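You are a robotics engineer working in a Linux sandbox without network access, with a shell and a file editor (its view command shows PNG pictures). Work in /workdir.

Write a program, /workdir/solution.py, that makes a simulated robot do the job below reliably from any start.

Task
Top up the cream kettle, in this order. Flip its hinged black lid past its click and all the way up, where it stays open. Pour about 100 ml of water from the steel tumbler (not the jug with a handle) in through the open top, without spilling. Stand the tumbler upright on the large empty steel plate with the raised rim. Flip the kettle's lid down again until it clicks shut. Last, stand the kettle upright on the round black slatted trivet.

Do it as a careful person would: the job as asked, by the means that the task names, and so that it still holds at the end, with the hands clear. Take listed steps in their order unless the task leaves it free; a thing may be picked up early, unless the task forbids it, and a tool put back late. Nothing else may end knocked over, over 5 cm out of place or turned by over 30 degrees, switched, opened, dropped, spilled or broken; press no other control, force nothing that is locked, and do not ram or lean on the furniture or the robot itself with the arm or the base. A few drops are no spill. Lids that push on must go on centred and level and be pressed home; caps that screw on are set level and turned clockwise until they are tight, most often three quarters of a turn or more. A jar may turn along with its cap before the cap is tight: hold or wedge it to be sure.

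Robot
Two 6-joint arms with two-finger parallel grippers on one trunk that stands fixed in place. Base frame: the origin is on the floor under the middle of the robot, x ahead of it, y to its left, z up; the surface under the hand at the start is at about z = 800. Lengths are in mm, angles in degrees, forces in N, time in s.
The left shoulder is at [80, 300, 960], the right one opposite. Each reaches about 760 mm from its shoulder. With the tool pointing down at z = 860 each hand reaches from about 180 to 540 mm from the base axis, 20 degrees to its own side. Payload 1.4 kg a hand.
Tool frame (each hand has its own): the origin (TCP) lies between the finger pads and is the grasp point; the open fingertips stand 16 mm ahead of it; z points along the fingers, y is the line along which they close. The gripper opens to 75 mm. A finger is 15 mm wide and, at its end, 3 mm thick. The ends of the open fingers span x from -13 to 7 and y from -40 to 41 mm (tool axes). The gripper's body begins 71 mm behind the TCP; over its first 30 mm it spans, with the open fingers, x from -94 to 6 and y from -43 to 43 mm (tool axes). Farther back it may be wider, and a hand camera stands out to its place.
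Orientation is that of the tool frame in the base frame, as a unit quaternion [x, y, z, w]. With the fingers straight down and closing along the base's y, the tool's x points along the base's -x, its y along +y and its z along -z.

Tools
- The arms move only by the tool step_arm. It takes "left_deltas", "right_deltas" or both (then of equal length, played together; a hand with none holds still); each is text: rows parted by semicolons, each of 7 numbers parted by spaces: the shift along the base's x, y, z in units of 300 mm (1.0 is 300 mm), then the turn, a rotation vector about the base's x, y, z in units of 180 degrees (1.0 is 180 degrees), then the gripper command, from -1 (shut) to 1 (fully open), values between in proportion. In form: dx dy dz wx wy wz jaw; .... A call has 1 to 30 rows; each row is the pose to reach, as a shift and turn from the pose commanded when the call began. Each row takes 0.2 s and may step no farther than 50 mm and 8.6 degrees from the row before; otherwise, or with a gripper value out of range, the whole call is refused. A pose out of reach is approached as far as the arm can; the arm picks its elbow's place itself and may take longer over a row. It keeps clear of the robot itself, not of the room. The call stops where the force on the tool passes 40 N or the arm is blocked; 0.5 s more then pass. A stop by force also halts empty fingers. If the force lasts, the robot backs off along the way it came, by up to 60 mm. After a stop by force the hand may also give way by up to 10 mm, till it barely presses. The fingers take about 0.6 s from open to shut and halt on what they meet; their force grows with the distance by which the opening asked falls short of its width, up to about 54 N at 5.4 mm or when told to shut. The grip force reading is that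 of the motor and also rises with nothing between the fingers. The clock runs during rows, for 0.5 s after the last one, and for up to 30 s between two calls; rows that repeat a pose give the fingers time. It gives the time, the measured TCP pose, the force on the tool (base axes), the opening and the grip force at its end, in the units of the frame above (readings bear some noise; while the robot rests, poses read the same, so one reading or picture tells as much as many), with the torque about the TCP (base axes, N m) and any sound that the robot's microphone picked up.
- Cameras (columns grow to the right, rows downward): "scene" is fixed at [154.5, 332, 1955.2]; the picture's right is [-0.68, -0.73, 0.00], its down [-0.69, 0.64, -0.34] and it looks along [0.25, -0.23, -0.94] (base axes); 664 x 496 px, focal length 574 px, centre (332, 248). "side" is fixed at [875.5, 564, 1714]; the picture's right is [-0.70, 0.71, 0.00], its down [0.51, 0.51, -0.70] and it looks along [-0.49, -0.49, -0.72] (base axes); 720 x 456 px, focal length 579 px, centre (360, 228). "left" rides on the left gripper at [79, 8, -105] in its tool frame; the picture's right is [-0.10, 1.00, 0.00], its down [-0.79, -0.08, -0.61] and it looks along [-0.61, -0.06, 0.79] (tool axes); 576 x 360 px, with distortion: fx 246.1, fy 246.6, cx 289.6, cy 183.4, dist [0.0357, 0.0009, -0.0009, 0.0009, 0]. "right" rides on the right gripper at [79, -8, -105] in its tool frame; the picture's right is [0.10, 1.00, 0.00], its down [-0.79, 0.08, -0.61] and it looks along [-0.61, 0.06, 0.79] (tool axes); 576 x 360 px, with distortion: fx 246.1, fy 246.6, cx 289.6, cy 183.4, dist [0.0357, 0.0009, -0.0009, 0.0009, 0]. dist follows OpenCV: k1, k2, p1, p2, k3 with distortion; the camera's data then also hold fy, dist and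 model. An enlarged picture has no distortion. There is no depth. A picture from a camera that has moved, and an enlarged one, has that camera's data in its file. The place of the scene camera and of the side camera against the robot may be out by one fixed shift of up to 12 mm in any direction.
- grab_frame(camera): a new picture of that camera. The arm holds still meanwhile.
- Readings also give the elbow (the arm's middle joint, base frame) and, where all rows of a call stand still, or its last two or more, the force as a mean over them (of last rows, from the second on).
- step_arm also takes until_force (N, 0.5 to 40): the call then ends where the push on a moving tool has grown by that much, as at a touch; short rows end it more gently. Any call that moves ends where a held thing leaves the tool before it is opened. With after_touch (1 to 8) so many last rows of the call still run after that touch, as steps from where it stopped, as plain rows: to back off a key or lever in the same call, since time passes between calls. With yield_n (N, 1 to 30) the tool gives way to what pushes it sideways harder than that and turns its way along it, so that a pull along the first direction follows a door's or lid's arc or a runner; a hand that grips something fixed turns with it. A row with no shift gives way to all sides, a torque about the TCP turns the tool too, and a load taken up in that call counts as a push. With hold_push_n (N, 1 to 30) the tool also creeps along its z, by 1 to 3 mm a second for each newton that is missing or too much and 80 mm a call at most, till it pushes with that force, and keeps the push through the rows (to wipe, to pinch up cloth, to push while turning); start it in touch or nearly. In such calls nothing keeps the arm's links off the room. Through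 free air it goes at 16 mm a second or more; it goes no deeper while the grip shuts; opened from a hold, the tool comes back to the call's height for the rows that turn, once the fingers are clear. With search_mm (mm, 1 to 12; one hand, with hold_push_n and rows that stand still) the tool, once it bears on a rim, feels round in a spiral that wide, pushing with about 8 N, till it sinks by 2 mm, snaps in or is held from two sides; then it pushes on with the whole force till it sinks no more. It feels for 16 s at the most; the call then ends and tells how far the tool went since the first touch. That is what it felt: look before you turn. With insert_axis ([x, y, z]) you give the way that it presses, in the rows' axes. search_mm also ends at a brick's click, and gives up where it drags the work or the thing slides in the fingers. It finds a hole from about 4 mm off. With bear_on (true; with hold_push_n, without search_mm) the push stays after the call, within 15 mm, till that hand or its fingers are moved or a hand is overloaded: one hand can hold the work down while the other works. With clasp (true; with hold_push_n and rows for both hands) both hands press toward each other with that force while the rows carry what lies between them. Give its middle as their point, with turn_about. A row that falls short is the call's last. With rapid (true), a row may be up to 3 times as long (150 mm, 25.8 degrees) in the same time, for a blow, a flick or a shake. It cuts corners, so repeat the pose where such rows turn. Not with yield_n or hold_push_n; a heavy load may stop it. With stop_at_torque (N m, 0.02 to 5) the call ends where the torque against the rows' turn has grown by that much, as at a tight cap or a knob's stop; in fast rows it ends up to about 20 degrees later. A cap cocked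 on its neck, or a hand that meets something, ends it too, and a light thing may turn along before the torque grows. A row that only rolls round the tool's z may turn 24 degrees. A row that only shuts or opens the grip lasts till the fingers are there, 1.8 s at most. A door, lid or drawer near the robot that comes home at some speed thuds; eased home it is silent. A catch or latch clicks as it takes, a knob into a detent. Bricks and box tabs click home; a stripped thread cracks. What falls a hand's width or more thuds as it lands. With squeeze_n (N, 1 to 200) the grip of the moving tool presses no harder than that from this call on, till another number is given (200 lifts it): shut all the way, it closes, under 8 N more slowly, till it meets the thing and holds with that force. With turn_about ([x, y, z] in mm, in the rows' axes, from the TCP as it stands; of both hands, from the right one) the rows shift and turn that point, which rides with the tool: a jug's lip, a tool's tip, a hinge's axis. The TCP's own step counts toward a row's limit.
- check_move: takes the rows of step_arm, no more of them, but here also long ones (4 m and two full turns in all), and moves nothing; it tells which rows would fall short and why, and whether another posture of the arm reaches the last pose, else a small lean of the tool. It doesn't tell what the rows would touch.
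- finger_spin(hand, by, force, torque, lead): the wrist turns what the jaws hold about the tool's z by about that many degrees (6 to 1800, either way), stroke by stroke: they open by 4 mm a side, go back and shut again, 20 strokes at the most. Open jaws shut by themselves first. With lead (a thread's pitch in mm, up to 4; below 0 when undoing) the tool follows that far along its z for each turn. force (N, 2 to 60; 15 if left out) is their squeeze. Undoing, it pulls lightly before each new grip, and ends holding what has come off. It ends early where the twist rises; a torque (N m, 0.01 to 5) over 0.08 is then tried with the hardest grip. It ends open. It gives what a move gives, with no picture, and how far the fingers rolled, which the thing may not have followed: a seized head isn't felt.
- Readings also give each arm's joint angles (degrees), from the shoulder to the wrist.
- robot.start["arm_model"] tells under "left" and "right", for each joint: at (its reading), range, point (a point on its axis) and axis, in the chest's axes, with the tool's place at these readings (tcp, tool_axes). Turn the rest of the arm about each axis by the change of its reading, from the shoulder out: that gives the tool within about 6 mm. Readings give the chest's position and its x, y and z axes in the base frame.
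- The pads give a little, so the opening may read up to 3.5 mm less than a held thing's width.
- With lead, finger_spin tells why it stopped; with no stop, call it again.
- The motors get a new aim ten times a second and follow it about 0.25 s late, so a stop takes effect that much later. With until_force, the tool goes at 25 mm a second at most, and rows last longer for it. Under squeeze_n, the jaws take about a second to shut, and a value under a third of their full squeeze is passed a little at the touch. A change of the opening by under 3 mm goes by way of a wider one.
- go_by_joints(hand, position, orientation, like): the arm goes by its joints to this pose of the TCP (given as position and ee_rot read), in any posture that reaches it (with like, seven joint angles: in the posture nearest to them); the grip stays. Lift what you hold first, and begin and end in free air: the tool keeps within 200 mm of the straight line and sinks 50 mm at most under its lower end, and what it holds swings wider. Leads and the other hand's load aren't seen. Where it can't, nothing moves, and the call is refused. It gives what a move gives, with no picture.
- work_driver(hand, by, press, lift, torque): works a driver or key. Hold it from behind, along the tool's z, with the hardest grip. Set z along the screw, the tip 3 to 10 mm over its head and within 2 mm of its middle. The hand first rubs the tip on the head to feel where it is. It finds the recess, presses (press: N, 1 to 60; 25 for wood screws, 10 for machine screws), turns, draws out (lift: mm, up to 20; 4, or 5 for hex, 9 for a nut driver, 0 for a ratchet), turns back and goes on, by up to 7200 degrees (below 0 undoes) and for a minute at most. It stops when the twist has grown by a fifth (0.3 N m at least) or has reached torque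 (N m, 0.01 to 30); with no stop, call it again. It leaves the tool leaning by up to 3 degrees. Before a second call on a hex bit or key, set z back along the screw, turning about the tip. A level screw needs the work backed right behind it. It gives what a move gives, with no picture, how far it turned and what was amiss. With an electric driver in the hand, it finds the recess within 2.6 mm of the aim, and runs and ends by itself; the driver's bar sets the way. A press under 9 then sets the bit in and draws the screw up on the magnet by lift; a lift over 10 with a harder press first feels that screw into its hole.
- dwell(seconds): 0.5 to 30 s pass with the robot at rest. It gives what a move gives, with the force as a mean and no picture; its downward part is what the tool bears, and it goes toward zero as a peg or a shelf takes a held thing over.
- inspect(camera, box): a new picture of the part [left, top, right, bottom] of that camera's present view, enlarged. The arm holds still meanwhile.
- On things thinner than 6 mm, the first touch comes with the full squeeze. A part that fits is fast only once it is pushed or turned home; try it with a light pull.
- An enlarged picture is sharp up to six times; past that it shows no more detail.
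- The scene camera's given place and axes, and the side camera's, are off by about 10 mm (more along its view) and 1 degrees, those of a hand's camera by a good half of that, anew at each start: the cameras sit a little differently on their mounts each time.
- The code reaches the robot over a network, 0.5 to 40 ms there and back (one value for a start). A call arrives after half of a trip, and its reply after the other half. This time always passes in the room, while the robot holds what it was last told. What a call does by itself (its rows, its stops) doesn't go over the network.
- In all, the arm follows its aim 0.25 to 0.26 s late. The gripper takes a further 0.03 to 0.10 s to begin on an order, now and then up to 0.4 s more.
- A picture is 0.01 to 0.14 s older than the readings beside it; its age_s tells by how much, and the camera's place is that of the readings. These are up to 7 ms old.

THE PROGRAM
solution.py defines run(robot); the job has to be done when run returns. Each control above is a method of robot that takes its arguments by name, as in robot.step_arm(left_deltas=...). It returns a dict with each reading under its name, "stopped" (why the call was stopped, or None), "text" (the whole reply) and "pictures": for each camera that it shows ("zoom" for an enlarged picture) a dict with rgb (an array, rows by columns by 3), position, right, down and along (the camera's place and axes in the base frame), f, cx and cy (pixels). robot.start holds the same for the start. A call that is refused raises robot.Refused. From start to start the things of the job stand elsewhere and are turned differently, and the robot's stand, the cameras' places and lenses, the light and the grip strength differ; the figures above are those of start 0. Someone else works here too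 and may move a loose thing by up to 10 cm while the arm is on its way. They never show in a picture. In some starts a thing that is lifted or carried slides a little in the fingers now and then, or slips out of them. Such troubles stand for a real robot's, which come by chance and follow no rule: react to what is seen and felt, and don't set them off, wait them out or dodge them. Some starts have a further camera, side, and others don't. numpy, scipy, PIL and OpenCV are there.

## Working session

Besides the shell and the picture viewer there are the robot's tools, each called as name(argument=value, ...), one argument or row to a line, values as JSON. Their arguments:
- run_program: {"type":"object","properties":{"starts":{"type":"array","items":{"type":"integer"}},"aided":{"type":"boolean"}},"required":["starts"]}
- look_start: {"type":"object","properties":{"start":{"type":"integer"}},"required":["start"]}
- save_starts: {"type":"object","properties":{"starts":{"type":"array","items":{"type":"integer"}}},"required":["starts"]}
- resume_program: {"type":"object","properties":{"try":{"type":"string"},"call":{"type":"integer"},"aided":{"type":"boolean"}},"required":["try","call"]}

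Start 0 reads:
time: 0.0
left_position: [398.2, 299.2, 885.0]
left_ee_rot: [0.005, 1.0, 0.004, 0.003]
left_force: [-0.6, 0.5, 0.0]
left_torque: [0.02, 0.01, -0.01]
left_finger_gap: 74.9
left_gripper_force: 0.0
left_joint angles: [0.4, 26.7, 0.0, 93.2, 59.7, 90.4, -0.2]
left_elbow: [199.1, 299.1, 1196.1]
right_position: [395.4, -300.7, 884.7]
right_ee_rot: [0.0, 1.0, 0.003, -0.004]
right_force: [0.3, 0.0, -0.4]
right_torque: [-0.01, -0.01, -0.01]
right_finger_gap: 74.9
right_gripper_force: 0.1
right_joint angles: [-0.3, 26.8, 0.0, 93.4, 60.2, 89.6, -0.2]
right_elbow: [199.0, -300.8, 1196.0]
chest position: [0.1, 0.0, 959.9]
chest axes: [[1.0, 0.0, 0.0], [0.0, 1.0, 0.0], [0.0, 0.0, 1.0]]
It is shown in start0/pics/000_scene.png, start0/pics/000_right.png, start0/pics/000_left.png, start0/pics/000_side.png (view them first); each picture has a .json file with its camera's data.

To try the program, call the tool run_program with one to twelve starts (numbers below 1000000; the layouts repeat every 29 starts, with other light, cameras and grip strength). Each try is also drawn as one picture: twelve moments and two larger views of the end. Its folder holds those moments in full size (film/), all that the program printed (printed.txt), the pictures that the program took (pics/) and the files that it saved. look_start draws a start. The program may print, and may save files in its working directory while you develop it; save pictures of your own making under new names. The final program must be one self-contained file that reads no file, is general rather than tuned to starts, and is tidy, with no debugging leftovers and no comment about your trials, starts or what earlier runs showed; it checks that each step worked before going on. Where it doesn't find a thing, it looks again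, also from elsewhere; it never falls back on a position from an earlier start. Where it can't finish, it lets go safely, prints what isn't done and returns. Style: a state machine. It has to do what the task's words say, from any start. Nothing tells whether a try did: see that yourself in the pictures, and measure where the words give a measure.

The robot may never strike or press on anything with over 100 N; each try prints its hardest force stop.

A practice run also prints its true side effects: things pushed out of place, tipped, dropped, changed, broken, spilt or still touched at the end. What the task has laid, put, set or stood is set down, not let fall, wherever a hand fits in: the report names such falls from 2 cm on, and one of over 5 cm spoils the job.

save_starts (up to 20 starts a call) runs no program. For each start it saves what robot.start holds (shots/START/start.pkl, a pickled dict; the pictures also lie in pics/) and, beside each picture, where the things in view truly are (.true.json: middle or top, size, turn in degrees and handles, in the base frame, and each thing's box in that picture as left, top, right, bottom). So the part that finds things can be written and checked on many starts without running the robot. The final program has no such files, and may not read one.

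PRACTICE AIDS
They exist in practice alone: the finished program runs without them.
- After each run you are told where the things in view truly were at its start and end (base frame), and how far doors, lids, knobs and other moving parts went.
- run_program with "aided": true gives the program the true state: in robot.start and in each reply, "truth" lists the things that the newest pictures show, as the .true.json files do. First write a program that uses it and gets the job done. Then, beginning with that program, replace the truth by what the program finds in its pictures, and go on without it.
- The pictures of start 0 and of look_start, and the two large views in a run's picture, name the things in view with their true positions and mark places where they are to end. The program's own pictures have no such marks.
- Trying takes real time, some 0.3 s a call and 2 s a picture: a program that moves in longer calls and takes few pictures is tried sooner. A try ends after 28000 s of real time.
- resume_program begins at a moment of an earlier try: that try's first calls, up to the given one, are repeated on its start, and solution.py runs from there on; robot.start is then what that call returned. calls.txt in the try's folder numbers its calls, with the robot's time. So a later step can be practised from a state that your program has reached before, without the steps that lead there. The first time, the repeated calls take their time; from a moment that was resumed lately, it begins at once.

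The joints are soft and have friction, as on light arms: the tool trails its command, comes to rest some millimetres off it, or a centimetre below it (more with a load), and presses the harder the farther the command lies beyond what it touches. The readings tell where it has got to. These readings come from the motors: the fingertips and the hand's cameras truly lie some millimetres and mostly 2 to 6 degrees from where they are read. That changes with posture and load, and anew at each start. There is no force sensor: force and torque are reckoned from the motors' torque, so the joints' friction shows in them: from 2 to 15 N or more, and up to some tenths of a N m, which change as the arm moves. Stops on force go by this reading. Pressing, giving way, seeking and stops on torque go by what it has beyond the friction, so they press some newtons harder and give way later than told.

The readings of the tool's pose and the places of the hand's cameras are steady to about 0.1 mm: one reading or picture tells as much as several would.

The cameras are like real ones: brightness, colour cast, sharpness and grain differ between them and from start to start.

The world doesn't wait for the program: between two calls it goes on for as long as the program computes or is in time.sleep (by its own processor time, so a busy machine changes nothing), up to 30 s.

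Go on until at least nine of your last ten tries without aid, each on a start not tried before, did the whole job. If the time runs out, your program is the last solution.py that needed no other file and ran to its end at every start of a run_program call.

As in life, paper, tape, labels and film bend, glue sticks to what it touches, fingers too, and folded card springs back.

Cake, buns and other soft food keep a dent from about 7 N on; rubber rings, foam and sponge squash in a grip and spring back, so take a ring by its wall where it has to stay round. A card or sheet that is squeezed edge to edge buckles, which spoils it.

```bash
cd /workdir && ls -laR . | head -50 && cat start0/pics/*.json && nproc && free -g && python3 -c "import cv2, scipy, numpy, sys; print(cv2.__version__, scipy.__version__, numpy.__version__, sys.version)"; pip list 2>/dev/null
```

```text
.:
total 16
drwxr-xr-x  4 agent agent 4096 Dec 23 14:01 .
drwxr-xr-x 22 root  root  4096 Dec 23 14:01 ..
drwxr-xr-x  2 agent agent 4096 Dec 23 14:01 pics
drwxr-xr-x  3 agent agent 4096 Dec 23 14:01 start0

./pics:
total 8
drwxr-xr-x 2 agent agent 4096 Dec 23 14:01 .
drwxr-xr-x 4 agent agent 4096 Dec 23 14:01 ..

./start0:
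total 12
drwxr-xr-x 3 agent agent 4096 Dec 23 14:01 .
drwxr-xr-x 4 agent agent 4096 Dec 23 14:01 ..
drwxr-xr-x 2 agent agent 4096 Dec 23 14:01 pics

./start0/pics:
total 1628
drwxr-xr-x 2 agent agent   4096 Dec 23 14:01 .
drwxr-xr-x 3 agent agent   4096 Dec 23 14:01 ..
-rw-r--r-- 1 agent agent    274 Jan  1  1970 000_left.json
-rw-r--r-- 1 agent agent 351463 Jan  1  1970 000_left.png
-rw-r--r-- 1 agent agent    272 Jan  1  1970 000_right.json
-rw-r--r-- 1 agent agent 280205 Jan  1  1970 000_right.png
-rw-r--r-- 1 agent agent    196 Jan  1  1970 000_scene.json
-rw-r--r-- 1 agent agent 550984 Jan  1  1970 000_scene.png
-rw-r--r-- 1 agent agent    195 Jan  1  1970 000_side.json
-rw-r--r-- 1 agent agent 452652 Jan  1  1970 000_side.png
{"position": [319.2, 306.5, 990.0], "right": [0.1073, 0.9942, 0.0071], "down": [0.7816, -0.0889, 0.6174], "along": [0.6144, -0.0607, -0.7866], "f": 246.1, "cx": 289.6, "cy": 183.4, "fy": 246.6, "dist": [0.0357, 0.0009, -0.0009, 0.0009, 0], "model": "radial", "age_s": 0.118}{"position": [316.2, -309.1, 989.7], "right": [-0.0966, 0.9953, 0.008], "down": [0.7902, 0.0718, 0.6087], "along": [0.6053, 0.0651, -0.7934], "f": 246.1, "cx": 289.6, "cy": 183.4, "fy": 246.6, "dist": [0.0357, 0.0009, -0.0009, 0.0009, 0], "model": "radial", "age_s": 0.11}{"position": [154.5, 332.0, 1955.2], "right": [-0.6837, -0.7298, 0.0], "down": [-0.6864, 0.643, -0.3396], "along": [0.2479, -0.2322, -0.9406], "f": 574.4, "cx": 332.0, "cy": 248.0, "age_s": 0.115}{"position": [875.5, 564.0, 1714.0], "right": [-0.7045, 0.7097, 0.0], "down": [0.5087, 0.505, -0.6973], "along": [-0.4949, -0.4913, -0.7168], "f": 579.1, "cx": 360.0, "cy": 228.0, "age_s": 0.115}2
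               total        used        free      shared  buff/cache   available
Mem:               3           0           3           0           0           3
Swap:              0           0           0
4.12.0 1.16.1 2.3.5 3.13.15 (main, Aug  5 2026, 12:25:43) [GCC 15.3.0]
```

View /workdir/start0/pics/000_scene.png

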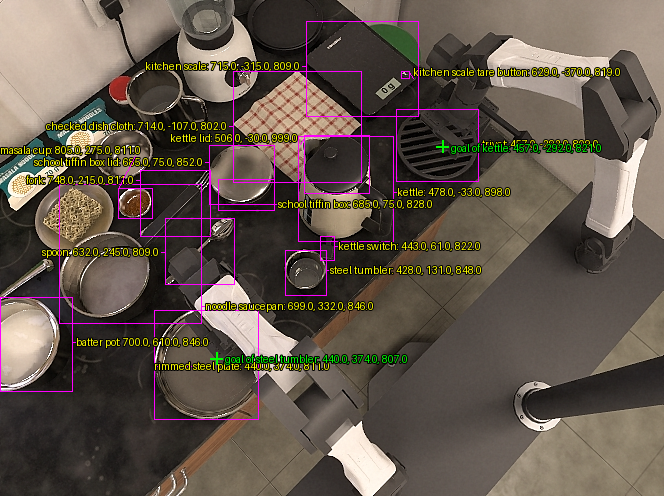

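View /workdir/start0/pics/000_side.png

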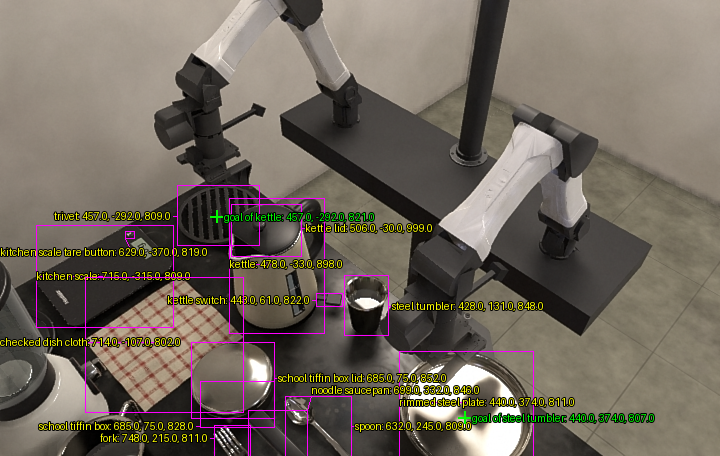

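View /workdir/start0/pics/000_left.png

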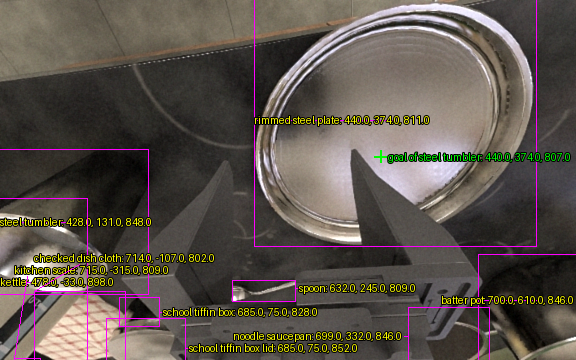

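View /workdir/start0/pics/000_right.png

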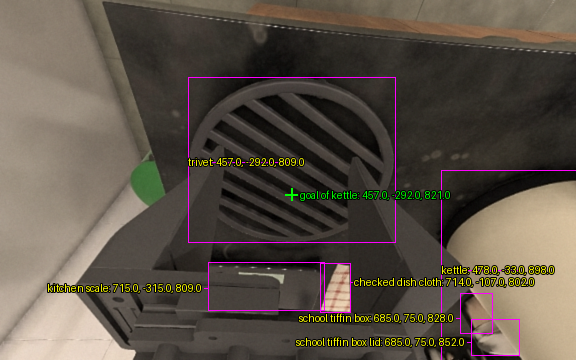

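save_starts(
  starts=[0,1,2,3,4,5,6,7,8,9,10,11,12,13,14,15,16,17,18,19],
)

```text
shots/0: start.pkl, pics/000_scene.true.json, pics/000_right.true.json, pics/000_left.true.json, pics/000_side.true.json
shots/1: start.pkl, pics/000_scene.true.json, pics/000_right.true.json, pics/000_left.true.json, pics/000_side.true.json
shots/2: start.pkl, pics/000_scene.true.json, pics/000_right.true.json, pics/000_left.true.json, pics/000_side.true.json
shots/3: start.pkl, pics/000_scene.true.json, pics/000_right.true.json, pics/000_left.true.json, pics/000_side.true.json
shots/4: start.pkl, pics/000_scene.true.json, pics/000_right.true.json, pics/000_left.true.json, pics/000_side.true.json
shots/5: start.pkl, pics/000_scene.true.json, pics/000_right.true.json, pics/000_left.true.json, pics/000_side.true.json
shots/6: start.pkl, pics/000_scene.true.json, pics/000_right.true.json, pics/000_left.true.json, pics/000_side.true.json
shots/7: start.pkl, pics/000_scene.true.json, pics/000_right.true.json, pics/000_left.true.json, pics/000_side.true.json
shots/8: start.pkl, pics/000_scene.true.json, pics/000_right.true.json, pics/000_left.true.json, pics/000_side.true.json
shots/9: start.pkl, pics/000_scene.true.json, pics/000_right.true.json, pics/000_left.true.json, pics/000_side.true.json
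shots/10: start.pkl, pics/000_scene.true.json, pics/000_right.true.json, pics/000_left.true.json, pics/000_side.true.json
shots/11: start.pkl, pics/000_scene.true.json, pics/000_right.true.json, pics/000_left.true.json, pics/000_side.true.json
shots/12: start.pkl, pics/000_scene.true.json, pics/000_right.true.json, pics/000_left.true.json, pics/000_side.true.json
shots/13: start.pkl, pics/000_scene.true.json, pics/000_right.true.json, pics/000_left.true.json, pics/000_side.true.json
shots/14: start.pkl, pics/000_scene.true.json, pics/000_right.true.json, pics/000_left.true.json, pics/000_side.true.json
shots/15: start.pkl, pics/000_scene.true.json, pics/000_right.true.json, pics/000_left.true.json, pics/000_side.true.json
shots/16: start.pkl, pics/000_scene.true.json, pics/000_right.true.json, pics/000_left.true.json, pics/000_side.true.json
shots/17: start.pkl, pics/000_scene.true.json, pics/000_right.true.json, pics/000_left.true.json, pics/000_side.true.json
shots/18: start.pkl, pics/000_scene.true.json, pics/000_right.true.json, pics/000_left.true.json, pics/000_side.true.json
shots/19: start.pkl, pics/000_scene.true.json, pics/000_right.true.json, pics/000_left.true.json, pics/000_side.true.json
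```

```bash
cd /workdir && ls shots shots/0 shots/0/pics && cat shots/0/pics/*scene.true.json
```

```text
shots:
0
1
10
11
12
13
14
15
16
17
18
19
2
3
4
5
6
7
8
9

shots/0:
pics
start.pkl

shots/0/pics:
000_left.json
000_left.png
000_left.true.json
000_right.json
000_right.png
000_right.true.json
000_scene.json
000_scene.png
000_scene.true.json
000_side.json
000_side.png
000_side.true.json
{"time_s": 0.0, "things": [{"name": "kettle lid", "centre": [506.0, -30.0, 999.0], "handles": [[522.0, -28.0, 1022.0]], "moves": "turns", "axis": [0.11, -0.99, 0.0], "pivot": [448.0, -36.0, 999.0], "now": -0.0, "shut_open": [0.0, 82.0], "box": [304, 135, 369, 193]}, {"name": "steel tumbler", "centre": [428.0, 131.0, 848.0], "size": [78.0, 76.0, 96.0], "yaw": 92.0, "tilt": 0, "foot_top_z": [800.0, 896.0], "box": [285, 250, 326, 295]}, {"name": "kettle", "centre": [478.0, -33.0, 898.0], "size": [219.0, 156.0, 196.0], "yaw": -173.0, "tilt": 0, "foot_top_z": [800.0, 996.0], "handles": [[385.0, -43.0, 913.0]], "box": [298, 136, 393, 241]}, {"name": "rimmed steel plate", "centre": [440.0, 374.0, 811.0], "size": [218.0, 213.0, 21.0], "yaw": 173.0, "tilt": 0, "foot_top_z": [800.0, 821.0], "box": [154, 310, 258, 419]}, {"name": "trivet", "centre": [457.0, -292.0, 809.0], "size": [180.0, 180.0, 18.0], "yaw": 58.0, "tilt": 0, "foot_top_z": [800.0, 818.0], "box": [396, 109, 478, 181]}, {"name": "kettle switch", "centre": [443.0, 61.0, 822.0], "handles": [[440.0, 65.0, 826.0]], "moves": "turns", "axis": [-0.8, -0.59, 0.0], "pivot": [466.0, 29.0, 822.0], "now": -0.0, "shut_open": [0.0, 14.0], "box": [320, 236, 334, 260]}, {"name": "kitchen scale tare button", "centre": [629.0, -370.0, 819.0], "handles": [[629.0, -370.0, 821.0]], "moves": "slides", "axis": [0.0, 0.0, -1.0], "now": -0.0, "shut_open":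 [0.0, 2.0], "box": [401, 71, 409, 78]}, {"name": "spoon", "centre": [632.0, 245.0, 809.0], "size": [189.0, 39.0, 18.0], "yaw": -88.0, "tilt": 0, "foot_top_z": [800.0, 818.0], "handles": [[631.0, 271.0, 808.0]], "box": [165, 218, 234, 284]}, {"name": "noodle saucepan", "centre": [699.0, 332.0, 846.0], "size": [328.0, 168.0, 92.0], "yaw": -87.0, "tilt": 0, "foot_top_z": [800.0, 892.0], "box": [59, 184, 201, 323]}, {"name": "kitchen scale", "centre": [715.0, -315.0, 809.0], "size": [170.0, 220.0, 18.0], "yaw": -90.0, "tilt": 0, "foot_top_z": [800.0, 818.0], "box": [306, 21, 418, 116]}, {"name": "school tiffin box lid", "centre": [685.0, 75.0, 852.0], "size": [138.0, 134.0, 20.0], "yaw": -90.0, "tilt": 0, "foot_top_z": [842.0, 862.0], "box": [209, 145, 274, 204]}, {"name": "school tiffin box", "centre": [685.0, 75.0, 828.0], "size": [128.0, 126.0, 55.0], "yaw": -90.0, "tilt": 0, "foot_top_z": [800.0, 855.0], "box": [218, 179, 274, 210]}, {"name": "fork", "centre": [748.0, 215.0, 811.0], "size": [195.0, 25.0, 22.0], "yaw": -90.0, "tilt": 0, "foot_top_z": [800.0, 822.0], "handles": [[748.0, 242.0, 807.0]], "box": [140, 170, 210, 236]}, {"name": "checked dish cloth", "centre": [714.0, -107.0, 802.0], "corners": [[819.0, -207.0, 801.0], [815.0, -5.0, 801.0], [610.0, -5.0, 804.0], [612.0, -211.0, 801.0]], "top_z": 812.0, "own_corners": [[610.0, -5.0, 804.0], [612.0, -211.0, 801.0], [819.0, -207.0, 801.0], [815.0, -5.0, 801.0]], "lies_open": 1.0, "box": [233, 71, 361, 182]}, {"name": "masala cup", "centre": [805.0, 275.0, 811.0], "size": [70.0, 68.0, 21.0], "yaw": -90.0, "tilt": 0, "foot_top_z": [800.0, 821.0], "box": [118, 188, 152, 218]}, {"name": "batter pot", "centre": [700.0, 610.0, 846.0], "size": [172.0, 168.0, 91.0], "yaw": -90.0, "tilt": 0, "foot_top_z": [800.0, 891.0],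 "box": [0, 297, 72, 391]}]}
```

save_starts(
  starts=[20,21,22,23,24,25,26,27,28,29,30,31,32,33,34,35,36,37,38,39],
)

```text
shots/20: start.pkl, pics/000_scene.true.json, pics/000_right.true.json, pics/000_left.true.json, pics/000_side.true.json
shots/21: start.pkl, pics/000_scene.true.json, pics/000_right.true.json, pics/000_left.true.json, pics/000_side.true.json
shots/22: start.pkl, pics/000_scene.true.json, pics/000_right.true.json, pics/000_left.true.json, pics/000_side.true.json
shots/23: start.pkl, pics/000_scene.true.json, pics/000_right.true.json, pics/000_left.true.json, pics/000_side.true.json
shots/24: start.pkl, pics/000_scene.true.json, pics/000_right.true.json, pics/000_left.true.json, pics/000_side.true.json
shots/25: start.pkl, pics/000_scene.true.json, pics/000_right.true.json, pics/000_left.true.json, pics/000_side.true.json
shots/26: start.pkl, pics/000_scene.true.json, pics/000_right.true.json, pics/000_left.true.json, pics/000_side.true.json
shots/27: start.pkl, pics/000_scene.true.json, pics/000_right.true.json, pics/000_left.true.json, pics/000_side.true.json
shots/28: start.pkl, pics/000_scene.true.json, pics/000_right.true.json, pics/000_left.true.json, pics/000_side.true.json
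shots/29: start.pkl, pics/000_scene.true.json, pics/000_right.true.json, pics/000_left.true.json, pics/000_side.true.json
shots/30: start.pkl, pics/000_scene.true.json, pics/000_right.true.json, pics/000_left.true.json, pics/000_side.true.json
shots/31: start.pkl, pics/000_scene.true.json, pics/000_right.true.json, pics/000_left.true.json, pics/000_side.true.json
shots/32: start.pkl, pics/000_scene.true.json, pics/000_right.true.json, pics/000_left.true.json, pics/000_side.true.json
shots/33: start.pkl, pics/000_scene.true.json, pics/000_right.true.json, pics/000_left.true.json, pics/000_side.true.json
shots/34: start.pkl, pics/000_scene.true.json, pics/000_right.true.json, pics/000_left.true.json, pics/000_side.true.json
shots/35: start.pkl, pics/000_scene.true.json, pics/000_right.true.json, pics/000_left.true.json, pics/000_side.true.json
shots/36: start.pkl, pics/000_scene.true.json, pics/000_right.true.json, pics/000_left.true.json, pics/000_side.true.json
shots/37: start.pkl, pics/000_scene.true.json, pics/000_right.true.json, pics/000_left.true.json, pics/000_side.true.json
shots/38: start.pkl, pics/000_scene.true.json, pics/000_right.true.json, pics/000_left.true.json, pics/000_side.true.json
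shots/39: start.pkl, pics/000_scene.true.json, pics/000_right.true.json, pics/000_left.true.json, pics/000_side.true.json
```

```bash
cd /workdir && mkdir -p dev && cat > dev/common.py <<'EOF'
import json, pickle, glob, numpy as np, os
def truth(s):
    out={}
    for f in sorted(glob.glob(f'/workdir/shots/{s}/pics/*.true.json')):
        for t in json.load(open(f))['things']:
            out.setdefault(t['name'],t)
    return out
def start(s):
    return pickle.load(open(f'/workdir/shots/{s}/start.pkl','rb'))
EOF
cd dev && python3 -c "
from common import *
S=start(0)
for k,v in S.items():
    if k!='pictures': print(k, v)
print({k:{a:(b if a!='rgb' else b.shape) for a,b in v.items()} for k,v in S['pictures'].items()})
for s in range(40):
    T=truth(s); S=start(s)
    g=lambda n,k:T.get(n,{}).get(k)
    print(s,list(S['pictures']),'K',g('kettle','centre'),g('kettle','size'),g('kettle','yaw'),'T',g('steel tumbler','centre'),g('steel tumbler','size'),'P',g('rimmed steel plate','centre'),g('rimmed steel plate','size'),'Tr',g('trivet','centre'),g('trivet','size'))
"

```

```text
stopped None
text time: 0.0
left_position: [398.2, 299.2, 885.0]
left_ee_rot: [0.005, 1.0, 0.004, 0.003]
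left_force: [-0.6, 0.5, 0.0]
left_torque: [0.02, 0.01, -0.01]
left_finger_gap: 74.9
left_gripper_force: 0.0
left_joint angles: [0.4, 26.7, 0.0, 93.2, 59.7, 90.4, -0.2]
left_elbow: [199.1, 299.1, 1196.1]
right_position: [395.4, -300.7, 884.7]
right_ee_rot: [0.0, 1.0, 0.003, -0.004]
right_force: [0.3, 0.0, -0.4]
right_torque: [-0.01, -0.01, -0.01]
right_finger_gap: 74.9
right_gripper_force: 0.1
right_joint angles: [-0.3, 26.8, 0.0, 93.4, 60.2, 89.6, -0.2]
right_elbow: [199.0, -300.8, 1196.0]
chest position: [0.1, 0.0, 959.9]
chest axes: [[1.0, 0.0, 0.0], [0.0, 1.0, 0.0], [0.0, 0.0, 1.0]]
time 0.0
left_position [398.2, 299.2, 885.0]
left_ee_rot [0.005, 1.0, 0.004, 0.003]
left_force [-0.6, 0.5, 0.0]
left_torque [0.02, 0.01, -0.01]
left_finger_gap 74.9
left_gripper_force 0.0
left_joint angles [0.4, 26.7, 0.0, 93.2, 59.7, 90.4, -0.2]
left_elbow [199.1, 299.1, 1196.1]
right_position [395.4, -300.7, 884.7]
right_ee_rot [0.0, 1.0, 0.003, -0.004]
right_force [0.3, 0.0, -0.4]
right_torque [-0.01, -0.01, -0.01]
right_finger_gap 74.9
right_gripper_force 0.1
right_joint angles [-0.3, 26.8, 0.0, 93.4, 60.2, 89.6, -0.2]
right_elbow [199.0, -300.8, 1196.0]
chest position [0.1, 0.0, 959.9]
chest axes [[1.0, 0.0, 0.0], [0.0, 1.0, 0.0], [0.0, 0.0, 1.0]]
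arm_model {'left': {'at': [0.36, 26.73, 0.0, 93.21, 59.74, 90.38, -0.21], 'range': [[-148.0, 173.0], [-88.0, 118.0], [0.0, 0.0], [2.0, 175.0], [-88.0, 88.0], [2.0, 178.0], [-118.0, 118.0]], 'point': [[60.0, 300.0, -40.9], [80.0, 299.8, 0.0], [80.0, 299.8, 0.0], [198.7, 299.1, 235.8], [441.0, 297.6, 165.5], [480.9, 297.3, 91.7], [441.6, 297.8, 56.2]], 'axis': [[0.0, 0.0, -1.0], [0.0063, 1.0, 0.0], [0.0, 0.0, 0.0], [0.0063, 1.0, 0.0], [0.0063, 1.0, 0.0], [1.0, -0.0063, 0.0056], [-0.0057, -0.0065, 1.0]], 'slides': [False, False, False, False, False, False, False], 'tcp': [398.3, 299.1, -75.0], 'tool_axes': [[-0.9999, 0.01, -0.0056], [0.01, 0.9999, 0.0066], [0.0057, 0.0065, -1.0]]}, 'right': {'at': [-0.27, 26.79, 0.0, 93.37, 60.22, 89.58, -0.23], 'range': [[-148.0, 173.0], [-88.0, 118.0], [0.0, 0.0], [2.0, 175.0], [-88.0, 88.0], [2.0, 178.0], [-118.0, 118.0]], 'point': [[60.0, -300.0, -40.9], [80.0, -300.1, 0.0], [80.0, -300.1, 0.0], [199.0, -300.6, 235.7], [441.0, -301.8, 164.5], [480.0, -302.0, 90.2], [440.2, -301.6, 55.2]], 'axis': [[0.0, 0.0, 1.0], [0.0048, 1.0, 0.0], [0.0, 0.0, 0.0], [0.0048, 1.0, 0.0], [0.0048, 1.0, 0.0], [-1.0, 0.0048, 0.0066], [-0.0065, 0.0074, -1.0]], 'slides': [False, False, False, False, False, False, False], 'tcp': [395.4, -300.6, -75.5], 'tool_axes': [[-1.0, 0.0008, 0.0065], [0.0009, 1.0, 0.0074], [-0.0065, 0.0074, -1.0]]}}
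{'scene': {'position': array([ 154.5,  332. , 1955.2]), 'right': array([-0.6837, -0.7298,  0.    ]), 'down': array([-0.6864,  0.643 , -0.3396]), 'along': array([ 0.2479, -0.2322, -0.9406]), 'f': 574.4, 'cx': 332.0, 'cy': 248.0, 'age_s': 0.115, 'rgb': (496, 664, 3)}, 'right': {'position': array([ 316.2, -309.1,  989.7]), 'right': array([-0.0966,  0.9953,  0.008 ]), 'down': array([0.7902, 0.0718, 0.6087]), 'along': array([ 0.6053,  0.0651, -0.7934]), 'f': 246.1, 'cx': 289.6, 'cy': 183.4, 'fy': 246.6, 'dist': array([ 0.0357,  0.0009, -0.0009,  0.0009,  0.    ]), 'model': 'radial', 'age_s': 0.11, 'rgb': (360, 576, 3)}, 'left': {'position': array([319.2, 306.5, 990. ]), 'right': array([0.1073, 0.9942, 0.0071]), 'down': array([ 0.7816, -0.0889,  0.6174]), 'along': array([ 0.6144, -0.0607, -0.7866]), 'f': 246.1, 'cx': 289.6, 'cy': 183.4, 'fy': 246.6, 'dist': array([ 0.0357,  0.0009, -0.0009,  0.0009,  0.    ]), 'model': 'radial', 'age_s': 0.118, 'rgb': (360, 576, 3)}, 'side': {'position': array([ 875.5,  564. , 1714. ]), 'right': array([-0.7045,  0.7097,  0.    ]), 'down': array([ 0.5087,  0.505 , -0.6973]), 'along': array([-0.4949, -0.4913, -0.7168]), 'f': 579.1, 'cx': 360.0, 'cy': 228.0, 'age_s': 0.115, 'rgb': (456, 720, 3)}}
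0 ['scene', 'right', 'left', 'side'] K [478.0, -33.0, 898.0] [219.0, 156.0, 196.0] -173.0 T [428.0, 131.0, 848.0] [78.0, 76.0, 96.0] P [440.0, 374.0, 811.0] [218.0, 213.0, 21.0] Tr [457.0, -292.0, 809.0] [180.0, 180.0, 18.0]
1 ['scene', 'right', 'left', 'side'] K [620.0, -111.0, 898.0] [219.0, 156.0, 196.0] -90.0 T [572.0, 65.0, 848.0] [78.0, 76.0, 96.0] P [543.0, 335.0, 811.0] [218.0, 213.0, 21.0] Tr [580.0, -310.0, 809.0] [180.0, 180.0, 18.0]
2 ['scene', 'right', 'left', 'side'] K [440.0, -51.0, 898.0] [219.0, 156.0, 196.0] -169.0 T [394.0, 165.0, 848.0] [78.0, 76.0, 96.0] P [446.0, 374.0, 811.0] [218.0, 213.0, 21.0] Tr [499.0, -282.0, 809.0] [180.0, 180.0, 18.0]
3 ['scene', 'right', 'left', 'side'] K [512.0, 54.0, 898.0] [219.0, 156.0, 196.0] -172.0 T [507.0, 206.0, 848.0] [78.0, 76.0, 96.0] P [504.0, 445.0, 811.0] [218.0, 213.0, 21.0] Tr [527.0, -187.0, 809.0] [180.0, 180.0, 18.0]
4 ['scene', 'right', 'left', 'side'] K [526.0, -38.0, 898.0] [219.0, 156.0, 196.0] 8.0 T [506.0, 196.0, 848.0] [78.0, 76.0, 96.0] P [547.0, 420.0, 811.0] [218.0, 213.0, 21.0] Tr [559.0, -300.0, 809.0] [180.0, 180.0, 18.0]
5 ['scene', 'right', 'left', 'side'] K [521.0, -124.0, 898.0] [219.0, 156.0, 196.0] 172.0 T [496.0, 65.0, 848.0] [78.0, 76.0, 96.0] P [499.0, 311.0, 811.0] [218.0, 213.0, 21.0] Tr [487.0, -334.0, 809.0] [180.0, 180.0, 18.0]
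6 ['scene', 'right', 'left', 'side'] K [570.0, -61.0, 898.0] [219.0, 156.0, 196.0] -90.0 T [519.0, 120.0, 848.0] [78.0, 76.0, 96.0] P [511.0, 318.0, 811.0] [218.0, 213.0, 21.0] Tr [519.0, -293.0, 809.0] [180.0, 180.0, 18.0]
7 ['scene', 'right', 'left', 'side'] K [552.0, -59.0, 898.0] [219.0, 156.0, 196.0] -84.0 T [462.0, 162.0, 848.0] [78.0, 76.0, 96.0] P [513.0, 368.0, 811.0] [218.0, 213.0, 21.0] Tr [485.0, -288.0, 809.0] [180.0, 180.0, 18.0]
8 ['scene', 'right', 'left', 'side'] K [524.0, -74.0, 898.0] [219.0, 156.0, 196.0] 72.0 T [520.0, 111.0, 848.0] [78.0, 76.0, 96.0] P [467.0, 322.0, 811.0] [218.0, 213.0, 21.0] Tr [470.0, -345.0, 809.0] [180.0, 180.0, 18.0]
9 ['scene', 'right', 'left', 'side'] K [494.0, -27.0, 898.0] [219.0, 156.0, 196.0] 107.0 T [574.0, 166.0, 848.0] [78.0, 76.0, 96.0] P [514.0, 406.0, 811.0] [218.0, 213.0, 21.0] Tr [462.0, -269.0, 809.0] [180.0, 180.0, 18.0]
10 ['scene', 'right', 'left', 'side'] K [620.0, -61.0, 898.0] [219.0, 156.0, 196.0] -90.0 T [495.0, 165.0, 848.0] [78.0, 76.0, 96.0] P [569.0, 346.0, 811.0] [218.0, 213.0, 21.0] Tr [541.0, -294.0, 809.0] [180.0, 180.0, 18.0]
11 ['scene', 'right', 'left', 'side'] K [501.0, -16.0, 898.0] [219.0, 156.0, 196.0] -121.0 T [460.0, 176.0, 848.0] [78.0, 76.0, 96.0] P [505.0, 405.0, 811.0] [218.0, 213.0, 21.0] Tr [530.0, -260.0, 809.0] [180.0, 180.0, 18.0]
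12 ['scene', 'right', 'left', 'side'] K [468.0, -63.0, 898.0] [219.0, 156.0, 196.0] 142.0 T [472.0, 135.0, 848.0] [78.0, 76.0, 96.0] P [446.0, 310.0, 811.0] [218.0, 213.0, 21.0] Tr [489.0, -340.0, 809.0] [180.0, 180.0, 18.0]
13 ['scene', 'right', 'left', 'side'] K [529.0, -69.0, 898.0] [219.0, 156.0, 196.0] 15.0 T [431.0, 99.0, 848.0] [78.0, 76.0, 96.0] P [496.0, 416.0, 811.0] [218.0, 213.0, 21.0] Tr [496.0, -336.0, 809.0] [180.0, 180.0, 18.0]
14 ['scene', 'right', 'left', 'side'] K [518.0, -15.0, 898.0] [219.0, 156.0, 196.0] 100.0 T [458.0, 172.0, 848.0] [78.0, 76.0, 96.0] P [521.0, 369.0, 811.0] [218.0, 213.0, 21.0] Tr [481.0, -276.0, 809.0] [180.0, 180.0, 18.0]
15 ['scene', 'right', 'left', 'side'] K [514.0, -30.0, 898.0] [219.0, 156.0, 196.0] -14.0 T [487.0, 144.0, 848.0] [78.0, 76.0, 96.0] P [525.0, 334.0, 811.0] [218.0, 213.0, 21.0] Tr [494.0, -283.0, 809.0] [180.0, 180.0, 18.0]
16 ['scene', 'right', 'left', 'side'] K [506.0, 12.0, 898.0] [219.0, 156.0, 196.0] 98.0 T [545.0, 198.0, 848.0] [78.0, 76.0, 96.0] P [529.0, 524.0, 811.0] [218.0, 213.0, 21.0] Tr [558.0, -244.0, 809.0] [180.0, 180.0, 18.0]
17 ['scene', 'right', 'left', 'side'] K [544.0, -20.0, 898.0] [219.0, 156.0, 196.0] 26.0 T [496.0, 174.0, 848.0] [78.0, 76.0, 96.0] P [580.0, 350.0, 811.0] [218.0, 213.0, 21.0] Tr [593.0, -303.0, 809.0] [180.0, 180.0, 18.0]
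18 ['scene', 'right', 'left', 'side'] K [482.0, 2.0, 898.0] [219.0, 156.0, 196.0] 88.0 T [446.0, 267.0, 848.0] [78.0, 76.0, 96.0] P [457.0, 463.0, 811.0] [218.0, 213.0, 21.0] Tr [480.0, -260.0, 809.0] [180.0, 180.0, 18.0]
19 ['scene', 'right', 'left', 'side'] K [484.0, -28.0, 898.0] [219.0, 156.0, 196.0] -14.0 T [509.0, 173.0, 848.0] [78.0, 76.0, 96.0] P [518.0, 454.0, 811.0] [218.0, 213.0, 21.0] Tr [486.0, -283.0, 809.0] [180.0, 180.0, 18.0]
20 ['scene', 'right', 'left', 'side'] K [565.0, -127.0, 898.0] [219.0, 156.0, 196.0] 102.0 T [655.0, 63.0, 848.0] [78.0, 76.0, 96.0] P [582.0, 258.0, 811.0] [218.0, 213.0, 21.0] Tr [630.0, -360.0, 809.0] [180.0, 180.0, 18.0]
21 ['scene', 'right', 'left', 'side'] K [526.0, -100.0, 898.0] [219.0, 156.0, 196.0] -91.0 T [575.0, 83.0, 848.0] [78.0, 76.0, 96.0] P [555.0, 342.0, 811.0] [218.0, 213.0, 21.0] Tr [560.0, -330.0, 809.0] [180.0, 180.0, 18.0]
22 ['scene', 'right', 'left', 'side'] K [570.0, -11.0, 898.0] [219.0, 156.0, 196.0] -90.0 T [495.0, 219.0, 848.0] [78.0, 76.0, 96.0] P [498.0, 439.0, 811.0] [218.0, 213.0, 21.0] Tr [530.0, -210.0, 809.0] [180.0, 180.0, 18.0]
23 ['scene', 'right', 'left', 'side'] K [494.0, 7.0, 898.0] [219.0, 156.0, 196.0] 14.0 T [561.0, 188.0, 848.0] [78.0, 76.0, 96.0] P [500.0, 373.0, 811.0] [218.0, 213.0, 21.0] Tr [519.0, -261.0, 809.0] [180.0, 180.0, 18.0]
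24 ['scene', 'right', 'left', 'side'] K [520.0, -11.0, 898.0] [219.0, 156.0, 196.0] -90.0 T [542.0, 171.0, 848.0] [78.0, 76.0, 96.0] P [450.0, 414.0, 811.0] [218.0, 213.0, 21.0] Tr [480.0, -210.0, 809.0] [180.0, 180.0, 18.0]
25 ['scene', 'right', 'left', 'side'] K [556.0, 33.0, 898.0] [219.0, 156.0, 196.0] 3.0 T [515.0, 226.0, 848.0] [78.0, 76.0, 96.0] P [572.0, 422.0, 811.0] [218.0, 213.0, 21.0] Tr [580.0, -210.0, 809.0] [180.0, 180.0, 18.0]
26 ['scene', 'right', 'left', 'side'] K [474.0, 5.0, 898.0] [219.0, 156.0, 196.0] 180.0 T [459.0, 152.0, 848.0] [78.0, 76.0, 96.0] P [484.0, 340.0, 811.0] [218.0, 213.0, 21.0] Tr [492.0, -299.0, 809.0] [180.0, 180.0, 18.0]
27 ['scene', 'right', 'left', 'side'] K [534.0, -75.0, 898.0] [219.0, 156.0, 196.0] 84.0 T [516.0, 119.0, 848.0] [78.0, 76.0, 96.0] P [565.0, 338.0, 811.0] [218.0, 213.0, 21.0] Tr [558.0, -338.0, 809.0] [180.0, 180.0, 18.0]
28 ['scene', 'right', 'left', 'side'] K [493.0, -53.0, 898.0] [219.0, 156.0, 196.0] -4.0 T [432.0, 138.0, 848.0] [78.0, 76.0, 96.0] P [437.0, 419.0, 811.0] [218.0, 213.0, 21.0] Tr [468.0, -244.0, 809.0] [180.0, 180.0, 18.0]
29 ['scene', 'right', 'left', 'side'] K [478.0, -33.0, 898.0] [219.0, 156.0, 196.0] -173.0 T [428.0, 131.0, 848.0] [78.0, 76.0, 96.0] P [440.0, 374.0, 811.0] [218.0, 213.0, 21.0] Tr [457.0, -292.0, 809.0] [180.0, 180.0, 18.0]
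30 ['scene', 'right', 'left', 'side'] K [620.0, -111.0, 898.0] [219.0, 156.0, 196.0] -90.0 T [572.0, 65.0, 848.0] [78.0, 76.0, 96.0] P [543.0, 335.0, 811.0] [218.0, 213.0, 21.0] Tr [580.0, -310.0, 809.0] [180.0, 180.0, 18.0]
31 ['scene', 'right', 'left', 'side'] K [440.0, -51.0, 898.0] [219.0, 156.0, 196.0] -169.0 T [394.0, 165.0, 848.0] [78.0, 76.0, 96.0] P [446.0, 374.0, 811.0] [218.0, 213.0, 21.0] Tr [499.0, -282.0, 809.0] [180.0, 180.0, 18.0]
32 ['scene', 'right', 'left', 'side'] K [512.0, 54.0, 898.0] [219.0, 156.0, 196.0] -172.0 T [507.0, 206.0, 848.0] [78.0, 76.0, 96.0] P [504.0, 445.0, 811.0] [218.0, 213.0, 21.0] Tr [527.0, -187.0, 809.0] [180.0, 180.0, 18.0]
33 ['scene', 'right', 'left', 'side'] K [526.0, -38.0, 898.0] [219.0, 156.0, 196.0] 8.0 T [506.0, 196.0, 848.0] [78.0, 76.0, 96.0] P [547.0, 420.0, 811.0] [218.0, 213.0, 21.0] Tr [559.0, -300.0, 809.0] [180.0, 180.0, 18.0]
34 ['scene', 'right', 'left', 'side'] K [521.0, -124.0, 898.0] [219.0, 156.0, 196.0] 172.0 T [496.0, 65.0, 848.0] [78.0, 76.0, 96.0] P [499.0, 311.0, 811.0] [218.0, 213.0, 21.0] Tr [487.0, -334.0, 809.0] [180.0, 180.0, 18.0]
35 ['scene', 'right', 'left', 'side'] K [570.0, -61.0, 898.0] [219.0, 156.0, 196.0] -90.0 T [519.0, 120.0, 848.0] [78.0, 76.0, 96.0] P [511.0, 318.0, 811.0] [218.0, 213.0, 21.0] Tr [519.0, -293.0, 809.0] [180.0, 180.0, 18.0]
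36 ['scene', 'right', 'left', 'side'] K [552.0, -59.0, 898.0] [219.0, 156.0, 196.0] -84.0 T [462.0, 162.0, 848.0] [78.0, 76.0, 96.0] P [513.0, 368.0, 811.0] [218.0, 213.0, 21.0] Tr [485.0, -288.0, 809.0] [180.0, 180.0, 18.0]
37 ['scene', 'right', 'left', 'side'] K [524.0, -74.0, 898.0] [219.0, 156.0, 196.0] 72.0 T [520.0, 111.0, 848.0] [78.0, 76.0, 96.0] P [467.0, 322.0, 811.0] [218.0, 213.0, 21.0] Tr [470.0, -345.0, 809.0] [180.0, 180.0, 18.0]
38 ['scene', 'right', 'left', 'side'] K [494.0, -27.0, 898.0] [219.0, 156.0, 196.0] 107.0 T [574.0, 166.0, 848.0] [78.0, 76.0, 96.0] P [514.0, 406.0, 811.0] [218.0, 213.0, 21.0] Tr [462.0, -269.0, 809.0] [180.0, 180.0, 18.0]
39 ['scene', 'right', 'left', 'side'] K [620.0, -61.0, 898.0] [219.0, 156.0, 196.0] -90.0 T [495.0, 165.0, 848.0] [78.0, 76.0, 96.0] P [569.0, 346.0, 811.0] [218.0, 213.0, 21.0] Tr [541.0, -294.0, 809.0] [180.0, 180.0, 18.0]
```

```bash
cd /workdir/dev && cat > sheet.py <<'EOF'
from common import *
import cv2,sys
def sheet(ims,cols,path,scale=1.0):
    h=max(i.shape[0] for i in ims); w=max(i.shape[1] for i in ims)
    rows=(len(ims)+cols-1)//cols
    out=np.zeros((rows*h,cols*w,3),np.uint8)
    for k,i in enumerate(ims):
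        out[(k//cols)*h:(k//cols)*h+i.shape[0],(k%cols)*w:(k%cols)*w+i.shape[1]]=i
    if scale!=1: out=cv2.resize(out,None,fx=scale,fy=scale,interpolation=cv2.INTER_AREA if scale<1 else cv2.INTER_CUBIC)
    cv2.imwrite(path,out[:,:,::-1])
if __name__=='__main__':
    sheet([start(s)['pictures']['scene']['rgb'] for s in (1,4,8,13,18,20)],3,'/tmp/a.png')
    sheet([start(s)['pictures']['side']['rgb'] for s in (1,4,8,13,18,20)],3,'/tmp/b.png')
EOF
python3 sheet.py; python3 -c "
from common import *
for s in range(29):
    T=truth(s); S=start(s)
    l=T['kettle lid']; k=T['kettle']; sw=T.get('kettle switch',{})
    print(s,k['yaw'],'lid',l['centre'],l['handles'],l['pivot'],l['axis'],'h',k.get('handles'),'sw',sw.get('centre'), 'cam',S['pictures']['scene']['position'],S['pictures']['side']['position'],S['left_position'])
"

```

```text
0 -173.0 lid [506.0, -30.0, 999.0] [[522.0, -28.0, 1022.0]] [448.0, -36.0, 999.0] [0.11, -0.99, 0.0] h [[385.0, -43.0, 913.0]] sw [443.0, 61.0, 822.0] cam [ 154.5  332.  1955.2] [ 875.5  564.  1714. ] [398.2, 299.2, 885.0]
1 -90.0 lid [621.0, -83.0, 999.0] [[620.0, -67.0, 1022.0]] [620.0, -142.0, 999.0] [1.0, 0.0, 0.0] h [[620.0, -205.0, 913.0]] sw [523.0, -135.0, 822.0] cam [ 836.9   68.7 1934.7] [  21.2 -503.8 1675.2] [399.0, 301.9, 885.5]
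2 -169.0 lid [468.0, -46.0, 999.0] [[484.0, -43.0, 1022.0]] [411.0, -57.0, 999.0] [0.19, -0.98, 0.0] h [[348.0, -69.0, 913.0]] sw [398.0, 39.0, 822.0] cam [ 213.1  331.2 1980.5] [-750.2 1049.9 1924.3] [397.5, 302.2, 885.0]
3 -172.0 lid [540.0, 58.0, 999.0] [[556.0, 61.0, 1022.0]] [482.0, 50.0, 999.0] [0.15, -0.99, 0.0] h [[419.0, 41.0, 913.0]] sw [474.0, 146.0, 822.0] cam [ 290.3  178.1 1972.5] [1045.2  665.6 1520.6] [397.3, 302.7, 885.3]
4 8.0 lid [498.0, -42.0, 999.0] [[482.0, -45.0, 1022.0]] [556.0, -34.0, 999.0] [-0.14, 0.99, 0.0] h [[619.0, -25.0, 913.0]] sw [564.0, -131.0, 822.0] cam [ 523.8   60.9 2041.6] [ 303.2 -733.6 1617.9] [398.0, 299.7, 888.7]
5 172.0 lid [549.0, -128.0, 999.0] [[565.0, -130.0, 1022.0]] [491.0, -120.0, 999.0] [-0.13, -0.99, 0.0] h [[428.0, -111.0, 913.0]] sw [510.0, -25.0, 822.0] cam [ 651.8 -465.1 2232.9] [1059.5  917.8 1705.8] [398.4, 301.0, 885.4]
6 -90.0 lid [571.0, -33.0, 999.0] [[570.0, -17.0, 1022.0]] [570.0, -92.0, 999.0] [1.0, 0.0, 0.0] h [[570.0, -155.0, 913.0]] sw [473.0, -85.0, 822.0] cam [ 795.7  -69.9 1916.8] [ 732.1  638.7 1703.3] [397.2, 302.7, 884.9]
7 -84.0 lid [549.0, -31.0, 999.0] [[547.0, -15.0, 1022.0]] [555.0, -89.0, 999.0] [0.99, 0.11, 0.0] h [[562.0, -152.0, 913.0]] sw [458.0, -94.0, 822.0] cam [ 635.   320.7 1941.4] [ 700.  -662.8 1609.5] [398.2, 297.5, 884.9]
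8 72.0 lid [515.0, -101.0, 999.0] [[510.0, -116.0, 1022.0]] [533.0, -45.0, 999.0] [-0.95, 0.3, 0.0] h [[552.0, 15.0, 913.0]] sw [623.0, -80.0, 822.0] cam [ 572.6 -261.2 1950.9] [ 855.1  674.5 2065.2] [393.4, 301.2, 888.4]
9 107.0 lid [501.0, -54.0, 999.0] [[507.0, -69.0, 1022.0]] [485.0, 2.0, 999.0] [-0.96, -0.29, 0.0] h [[467.0, 63.0, 913.0]] sw [580.0, 24.0, 822.0] cam [ 728.2  272.1 1926.1] [ 592.  -615.1 1674.1] [399.1, 300.0, 884.9]
10 -90.0 lid [621.0, -33.0, 999.0] [[620.0, -17.0, 1022.0]] [620.0, -92.0, 999.0] [1.0, 0.0, 0.0] h [[620.0, -155.0, 913.0]] sw [523.0, -85.0, 822.0] cam [ 675.7  254.8 1947.5] [ 566.7  847.8 2053.4] [398.5, 302.5, 885.3]
11 -121.0 lid [516.0, 8.0, 999.0] [[524.0, 22.0, 1022.0]] [485.0, -41.0, 999.0] [0.85, -0.52, 0.0] h [[452.0, -96.0, 913.0]] sw [406.0, 14.0, 822.0] cam [ 457.5  296.8 2002.4] [1097.8  600.5 1539. ] [397.8, 299.3, 884.5]
12 142.0 lid [490.0, -80.0, 999.0] [[503.0, -90.0, 1022.0]] [444.0, -44.0, 999.0] [-0.61, -0.79, 0.0] h [[394.0, -5.0, 913.0]] sw [509.0, 28.0, 822.0] cam [ 353.6 -424.8 2284.1] [ 772.4 -636.8 1658.6] [397.6, 302.7, 885.4]
13 15.0 lid [502.0, -76.0, 999.0] [[487.0, -80.0, 1022.0]] [558.0, -61.0, 999.0] [-0.26, 0.97, 0.0] h [[620.0, -45.0, 913.0]] sw [578.0, -156.0, 822.0] cam [ 591.4  300.  2004.8] [1002.9  695.2 1529.5] [399.3, 297.2, 885.1]
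14 100.0 lid [522.0, -43.0, 999.0] [[525.0, -59.0, 1022.0]] [513.0, 15.0, 999.0] [-0.99, -0.17, 0.0] h [[502.0, 77.0, 913.0]] sw [609.0, 25.0, 822.0] cam [ 766.3  -67.1 1916. ] [ 913.5  634.7 1601.7] [393.6, 302.7, 890.7]
15 -14.0 lid [487.0, -22.0, 999.0] [[472.0, -19.0, 1022.0]] [544.0, -37.0, 999.0] [0.25, 0.97, 0.0] h [[605.0, -53.0, 913.0]] sw [514.0, -129.0, 822.0] cam [ 523.5  374.6 1922.3] [ 860.1 -673.5 1519.1] [397.1, 298.8, 884.9]
16 98.0 lid [509.0, -16.0, 999.0] [[512.0, -32.0, 1022.0]] [502.0, 42.0, 999.0] [-0.99, -0.13, 0.0] h [[494.0, 105.0, 913.0]] sw [598.0, 49.0, 822.0] cam [ 782.6  -49.3 1988.7] [ 641.6  756.7 1836.3] [397.2, 298.9, 884.8]
17 26.0 lid [519.0, -32.0, 999.0] [[504.0, -40.0, 1022.0]] [571.0, -7.0, 999.0] [-0.44, 0.9, 0.0] h [[629.0, 20.0, 913.0]] sw [608.0, -97.0, 822.0] cam [ 654.8  145.9 1991.4] [ 929.9 -625.3 2091.2] [397.6, 299.5, 885.4]
18 88.0 lid [481.0, -26.0, 999.0] [[481.0, -42.0, 1022.0]] [483.0, 32.0, 999.0] [-1.0, 0.03, 0.0] h [[484.0, 96.0, 913.0]] sw [579.0, 24.0, 822.0] cam [ 313.1  122.8 2032.3] [ 662.1  693.8 1797.8] [307.1, 300.9, 884.9]
19 -14.0 lid [457.0, -20.0, 999.0] [[442.0, -17.0, 1022.0]] [514.0, -35.0, 999.0] [0.25, 0.97, 0.0] h [[575.0, -51.0, 913.0]] sw [484.0, -127.0, 822.0] cam [ 769.2  234.9 1974.5] [ 918.5 1216.4 2283.3] [398.2, 300.9, 884.4]
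20 102.0 lid [571.0, -155.0, 999.0] [[575.0, -171.0, 1022.0]] [559.0, -98.0, 999.0] [-0.98, -0.21, 0.0] h [[546.0, -36.0, 913.0]] sw [655.0, -84.0, 822.0] cam [ 590.9 -187.3 1985.8] [1083.4 -650.1 1497.9] [398.3, 297.9, 885.1]
21 -91.0 lid [527.0, -72.0, 999.0] [[527.0, -56.0, 1022.0]] [526.0, -130.0, 999.0] [1.0, -0.02, 0.0] h [[525.0, -194.0, 913.0]] sw [429.0, -123.0, 822.0] cam [ 555.4  116.5 2008.9] [ 283.   633.2 1768.7] [393.8, 299.4, 888.8]
22 -90.0 lid [571.0, 17.0, 999.0] [[570.0, 33.0, 1022.0]] [570.0, -42.0, 999.0] [1.0, 0.0, 0.0] h [[570.0, -105.0, 913.0]] sw [473.0, -35.0, 822.0] cam [ 401.7  289.7 1998.9] [ 528.1 1286.8 2316.8] [400.7, 297.8, 893.4]
23 14.0 lid [467.0, 0.0, 999.0] [[452.0, -4.0, 1022.0]] [524.0, 14.0, 999.0] [-0.25, 0.97, 0.0] h [[585.0, 30.0, 913.0]] sw [542.0, -81.0, 822.0] cam [ 509.9  292.6 1968.5] [ 913.1  676.6 1571.4] [394.6, 300.5, 887.4]
24 -90.0 lid [521.0, 17.0, 999.0] [[520.0, 33.0, 1022.0]] [520.0, -42.0, 999.0] [1.0, 0.0, 0.0] h [[520.0, -105.0, 913.0]] sw [423.0, -35.0, 822.0] cam [ 456.6  214.9 1980.8] [ 637.3  916.5 2026.7] [397.9, 300.5, 884.4]
25 3.0 lid [528.0, 32.0, 999.0] [[512.0, 30.0, 1022.0]] [586.0, 35.0, 999.0] [-0.06, 1.0, 0.0] h [[650.0, 38.0, 913.0]] sw [586.0, -62.0, 822.0] cam [ 470.7  222.4 1995.6] [1062.3 -442.9 1538.1] [395.3, 297.9, 888.2]
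26 180.0 lid [502.0, 4.0, 999.0] [[518.0, 5.0, 1022.0]] [443.0, 5.0, 999.0] [-0.01, -1.0, 0.0] h [[380.0, 6.0, 913.0]] sw [450.0, 102.0, 822.0] cam [ 466.4  131.7 1996.2] [ 894.2  767.8 2005.3] [398.3, 300.9, 884.5]
27 84.0 lid [531.0, -103.0, 999.0] [[530.0, -119.0, 1022.0]] [538.0, -45.0, 999.0] [-0.99, 0.11, 0.0] h [[545.0, 18.0, 913.0]] sw [633.0, -61.0, 822.0] cam [ 525.9  140.9 2013.2] [ 548.5 -718.3 1696.9] [396.9, 303.1, 884.9]
28 -4.0 lid [465.0, -51.0, 999.0] [[449.0, -50.0, 1022.0]] [523.0, -55.0, 999.0] [0.07, 1.0, 0.0] h [[587.0, -60.0, 913.0]] sw [510.0, -151.0, 822.0] cam [ 410.6  433.3 1954.4] [  23.1 -679.7 2028. ] [397.7, 299.9, 885.6]
```

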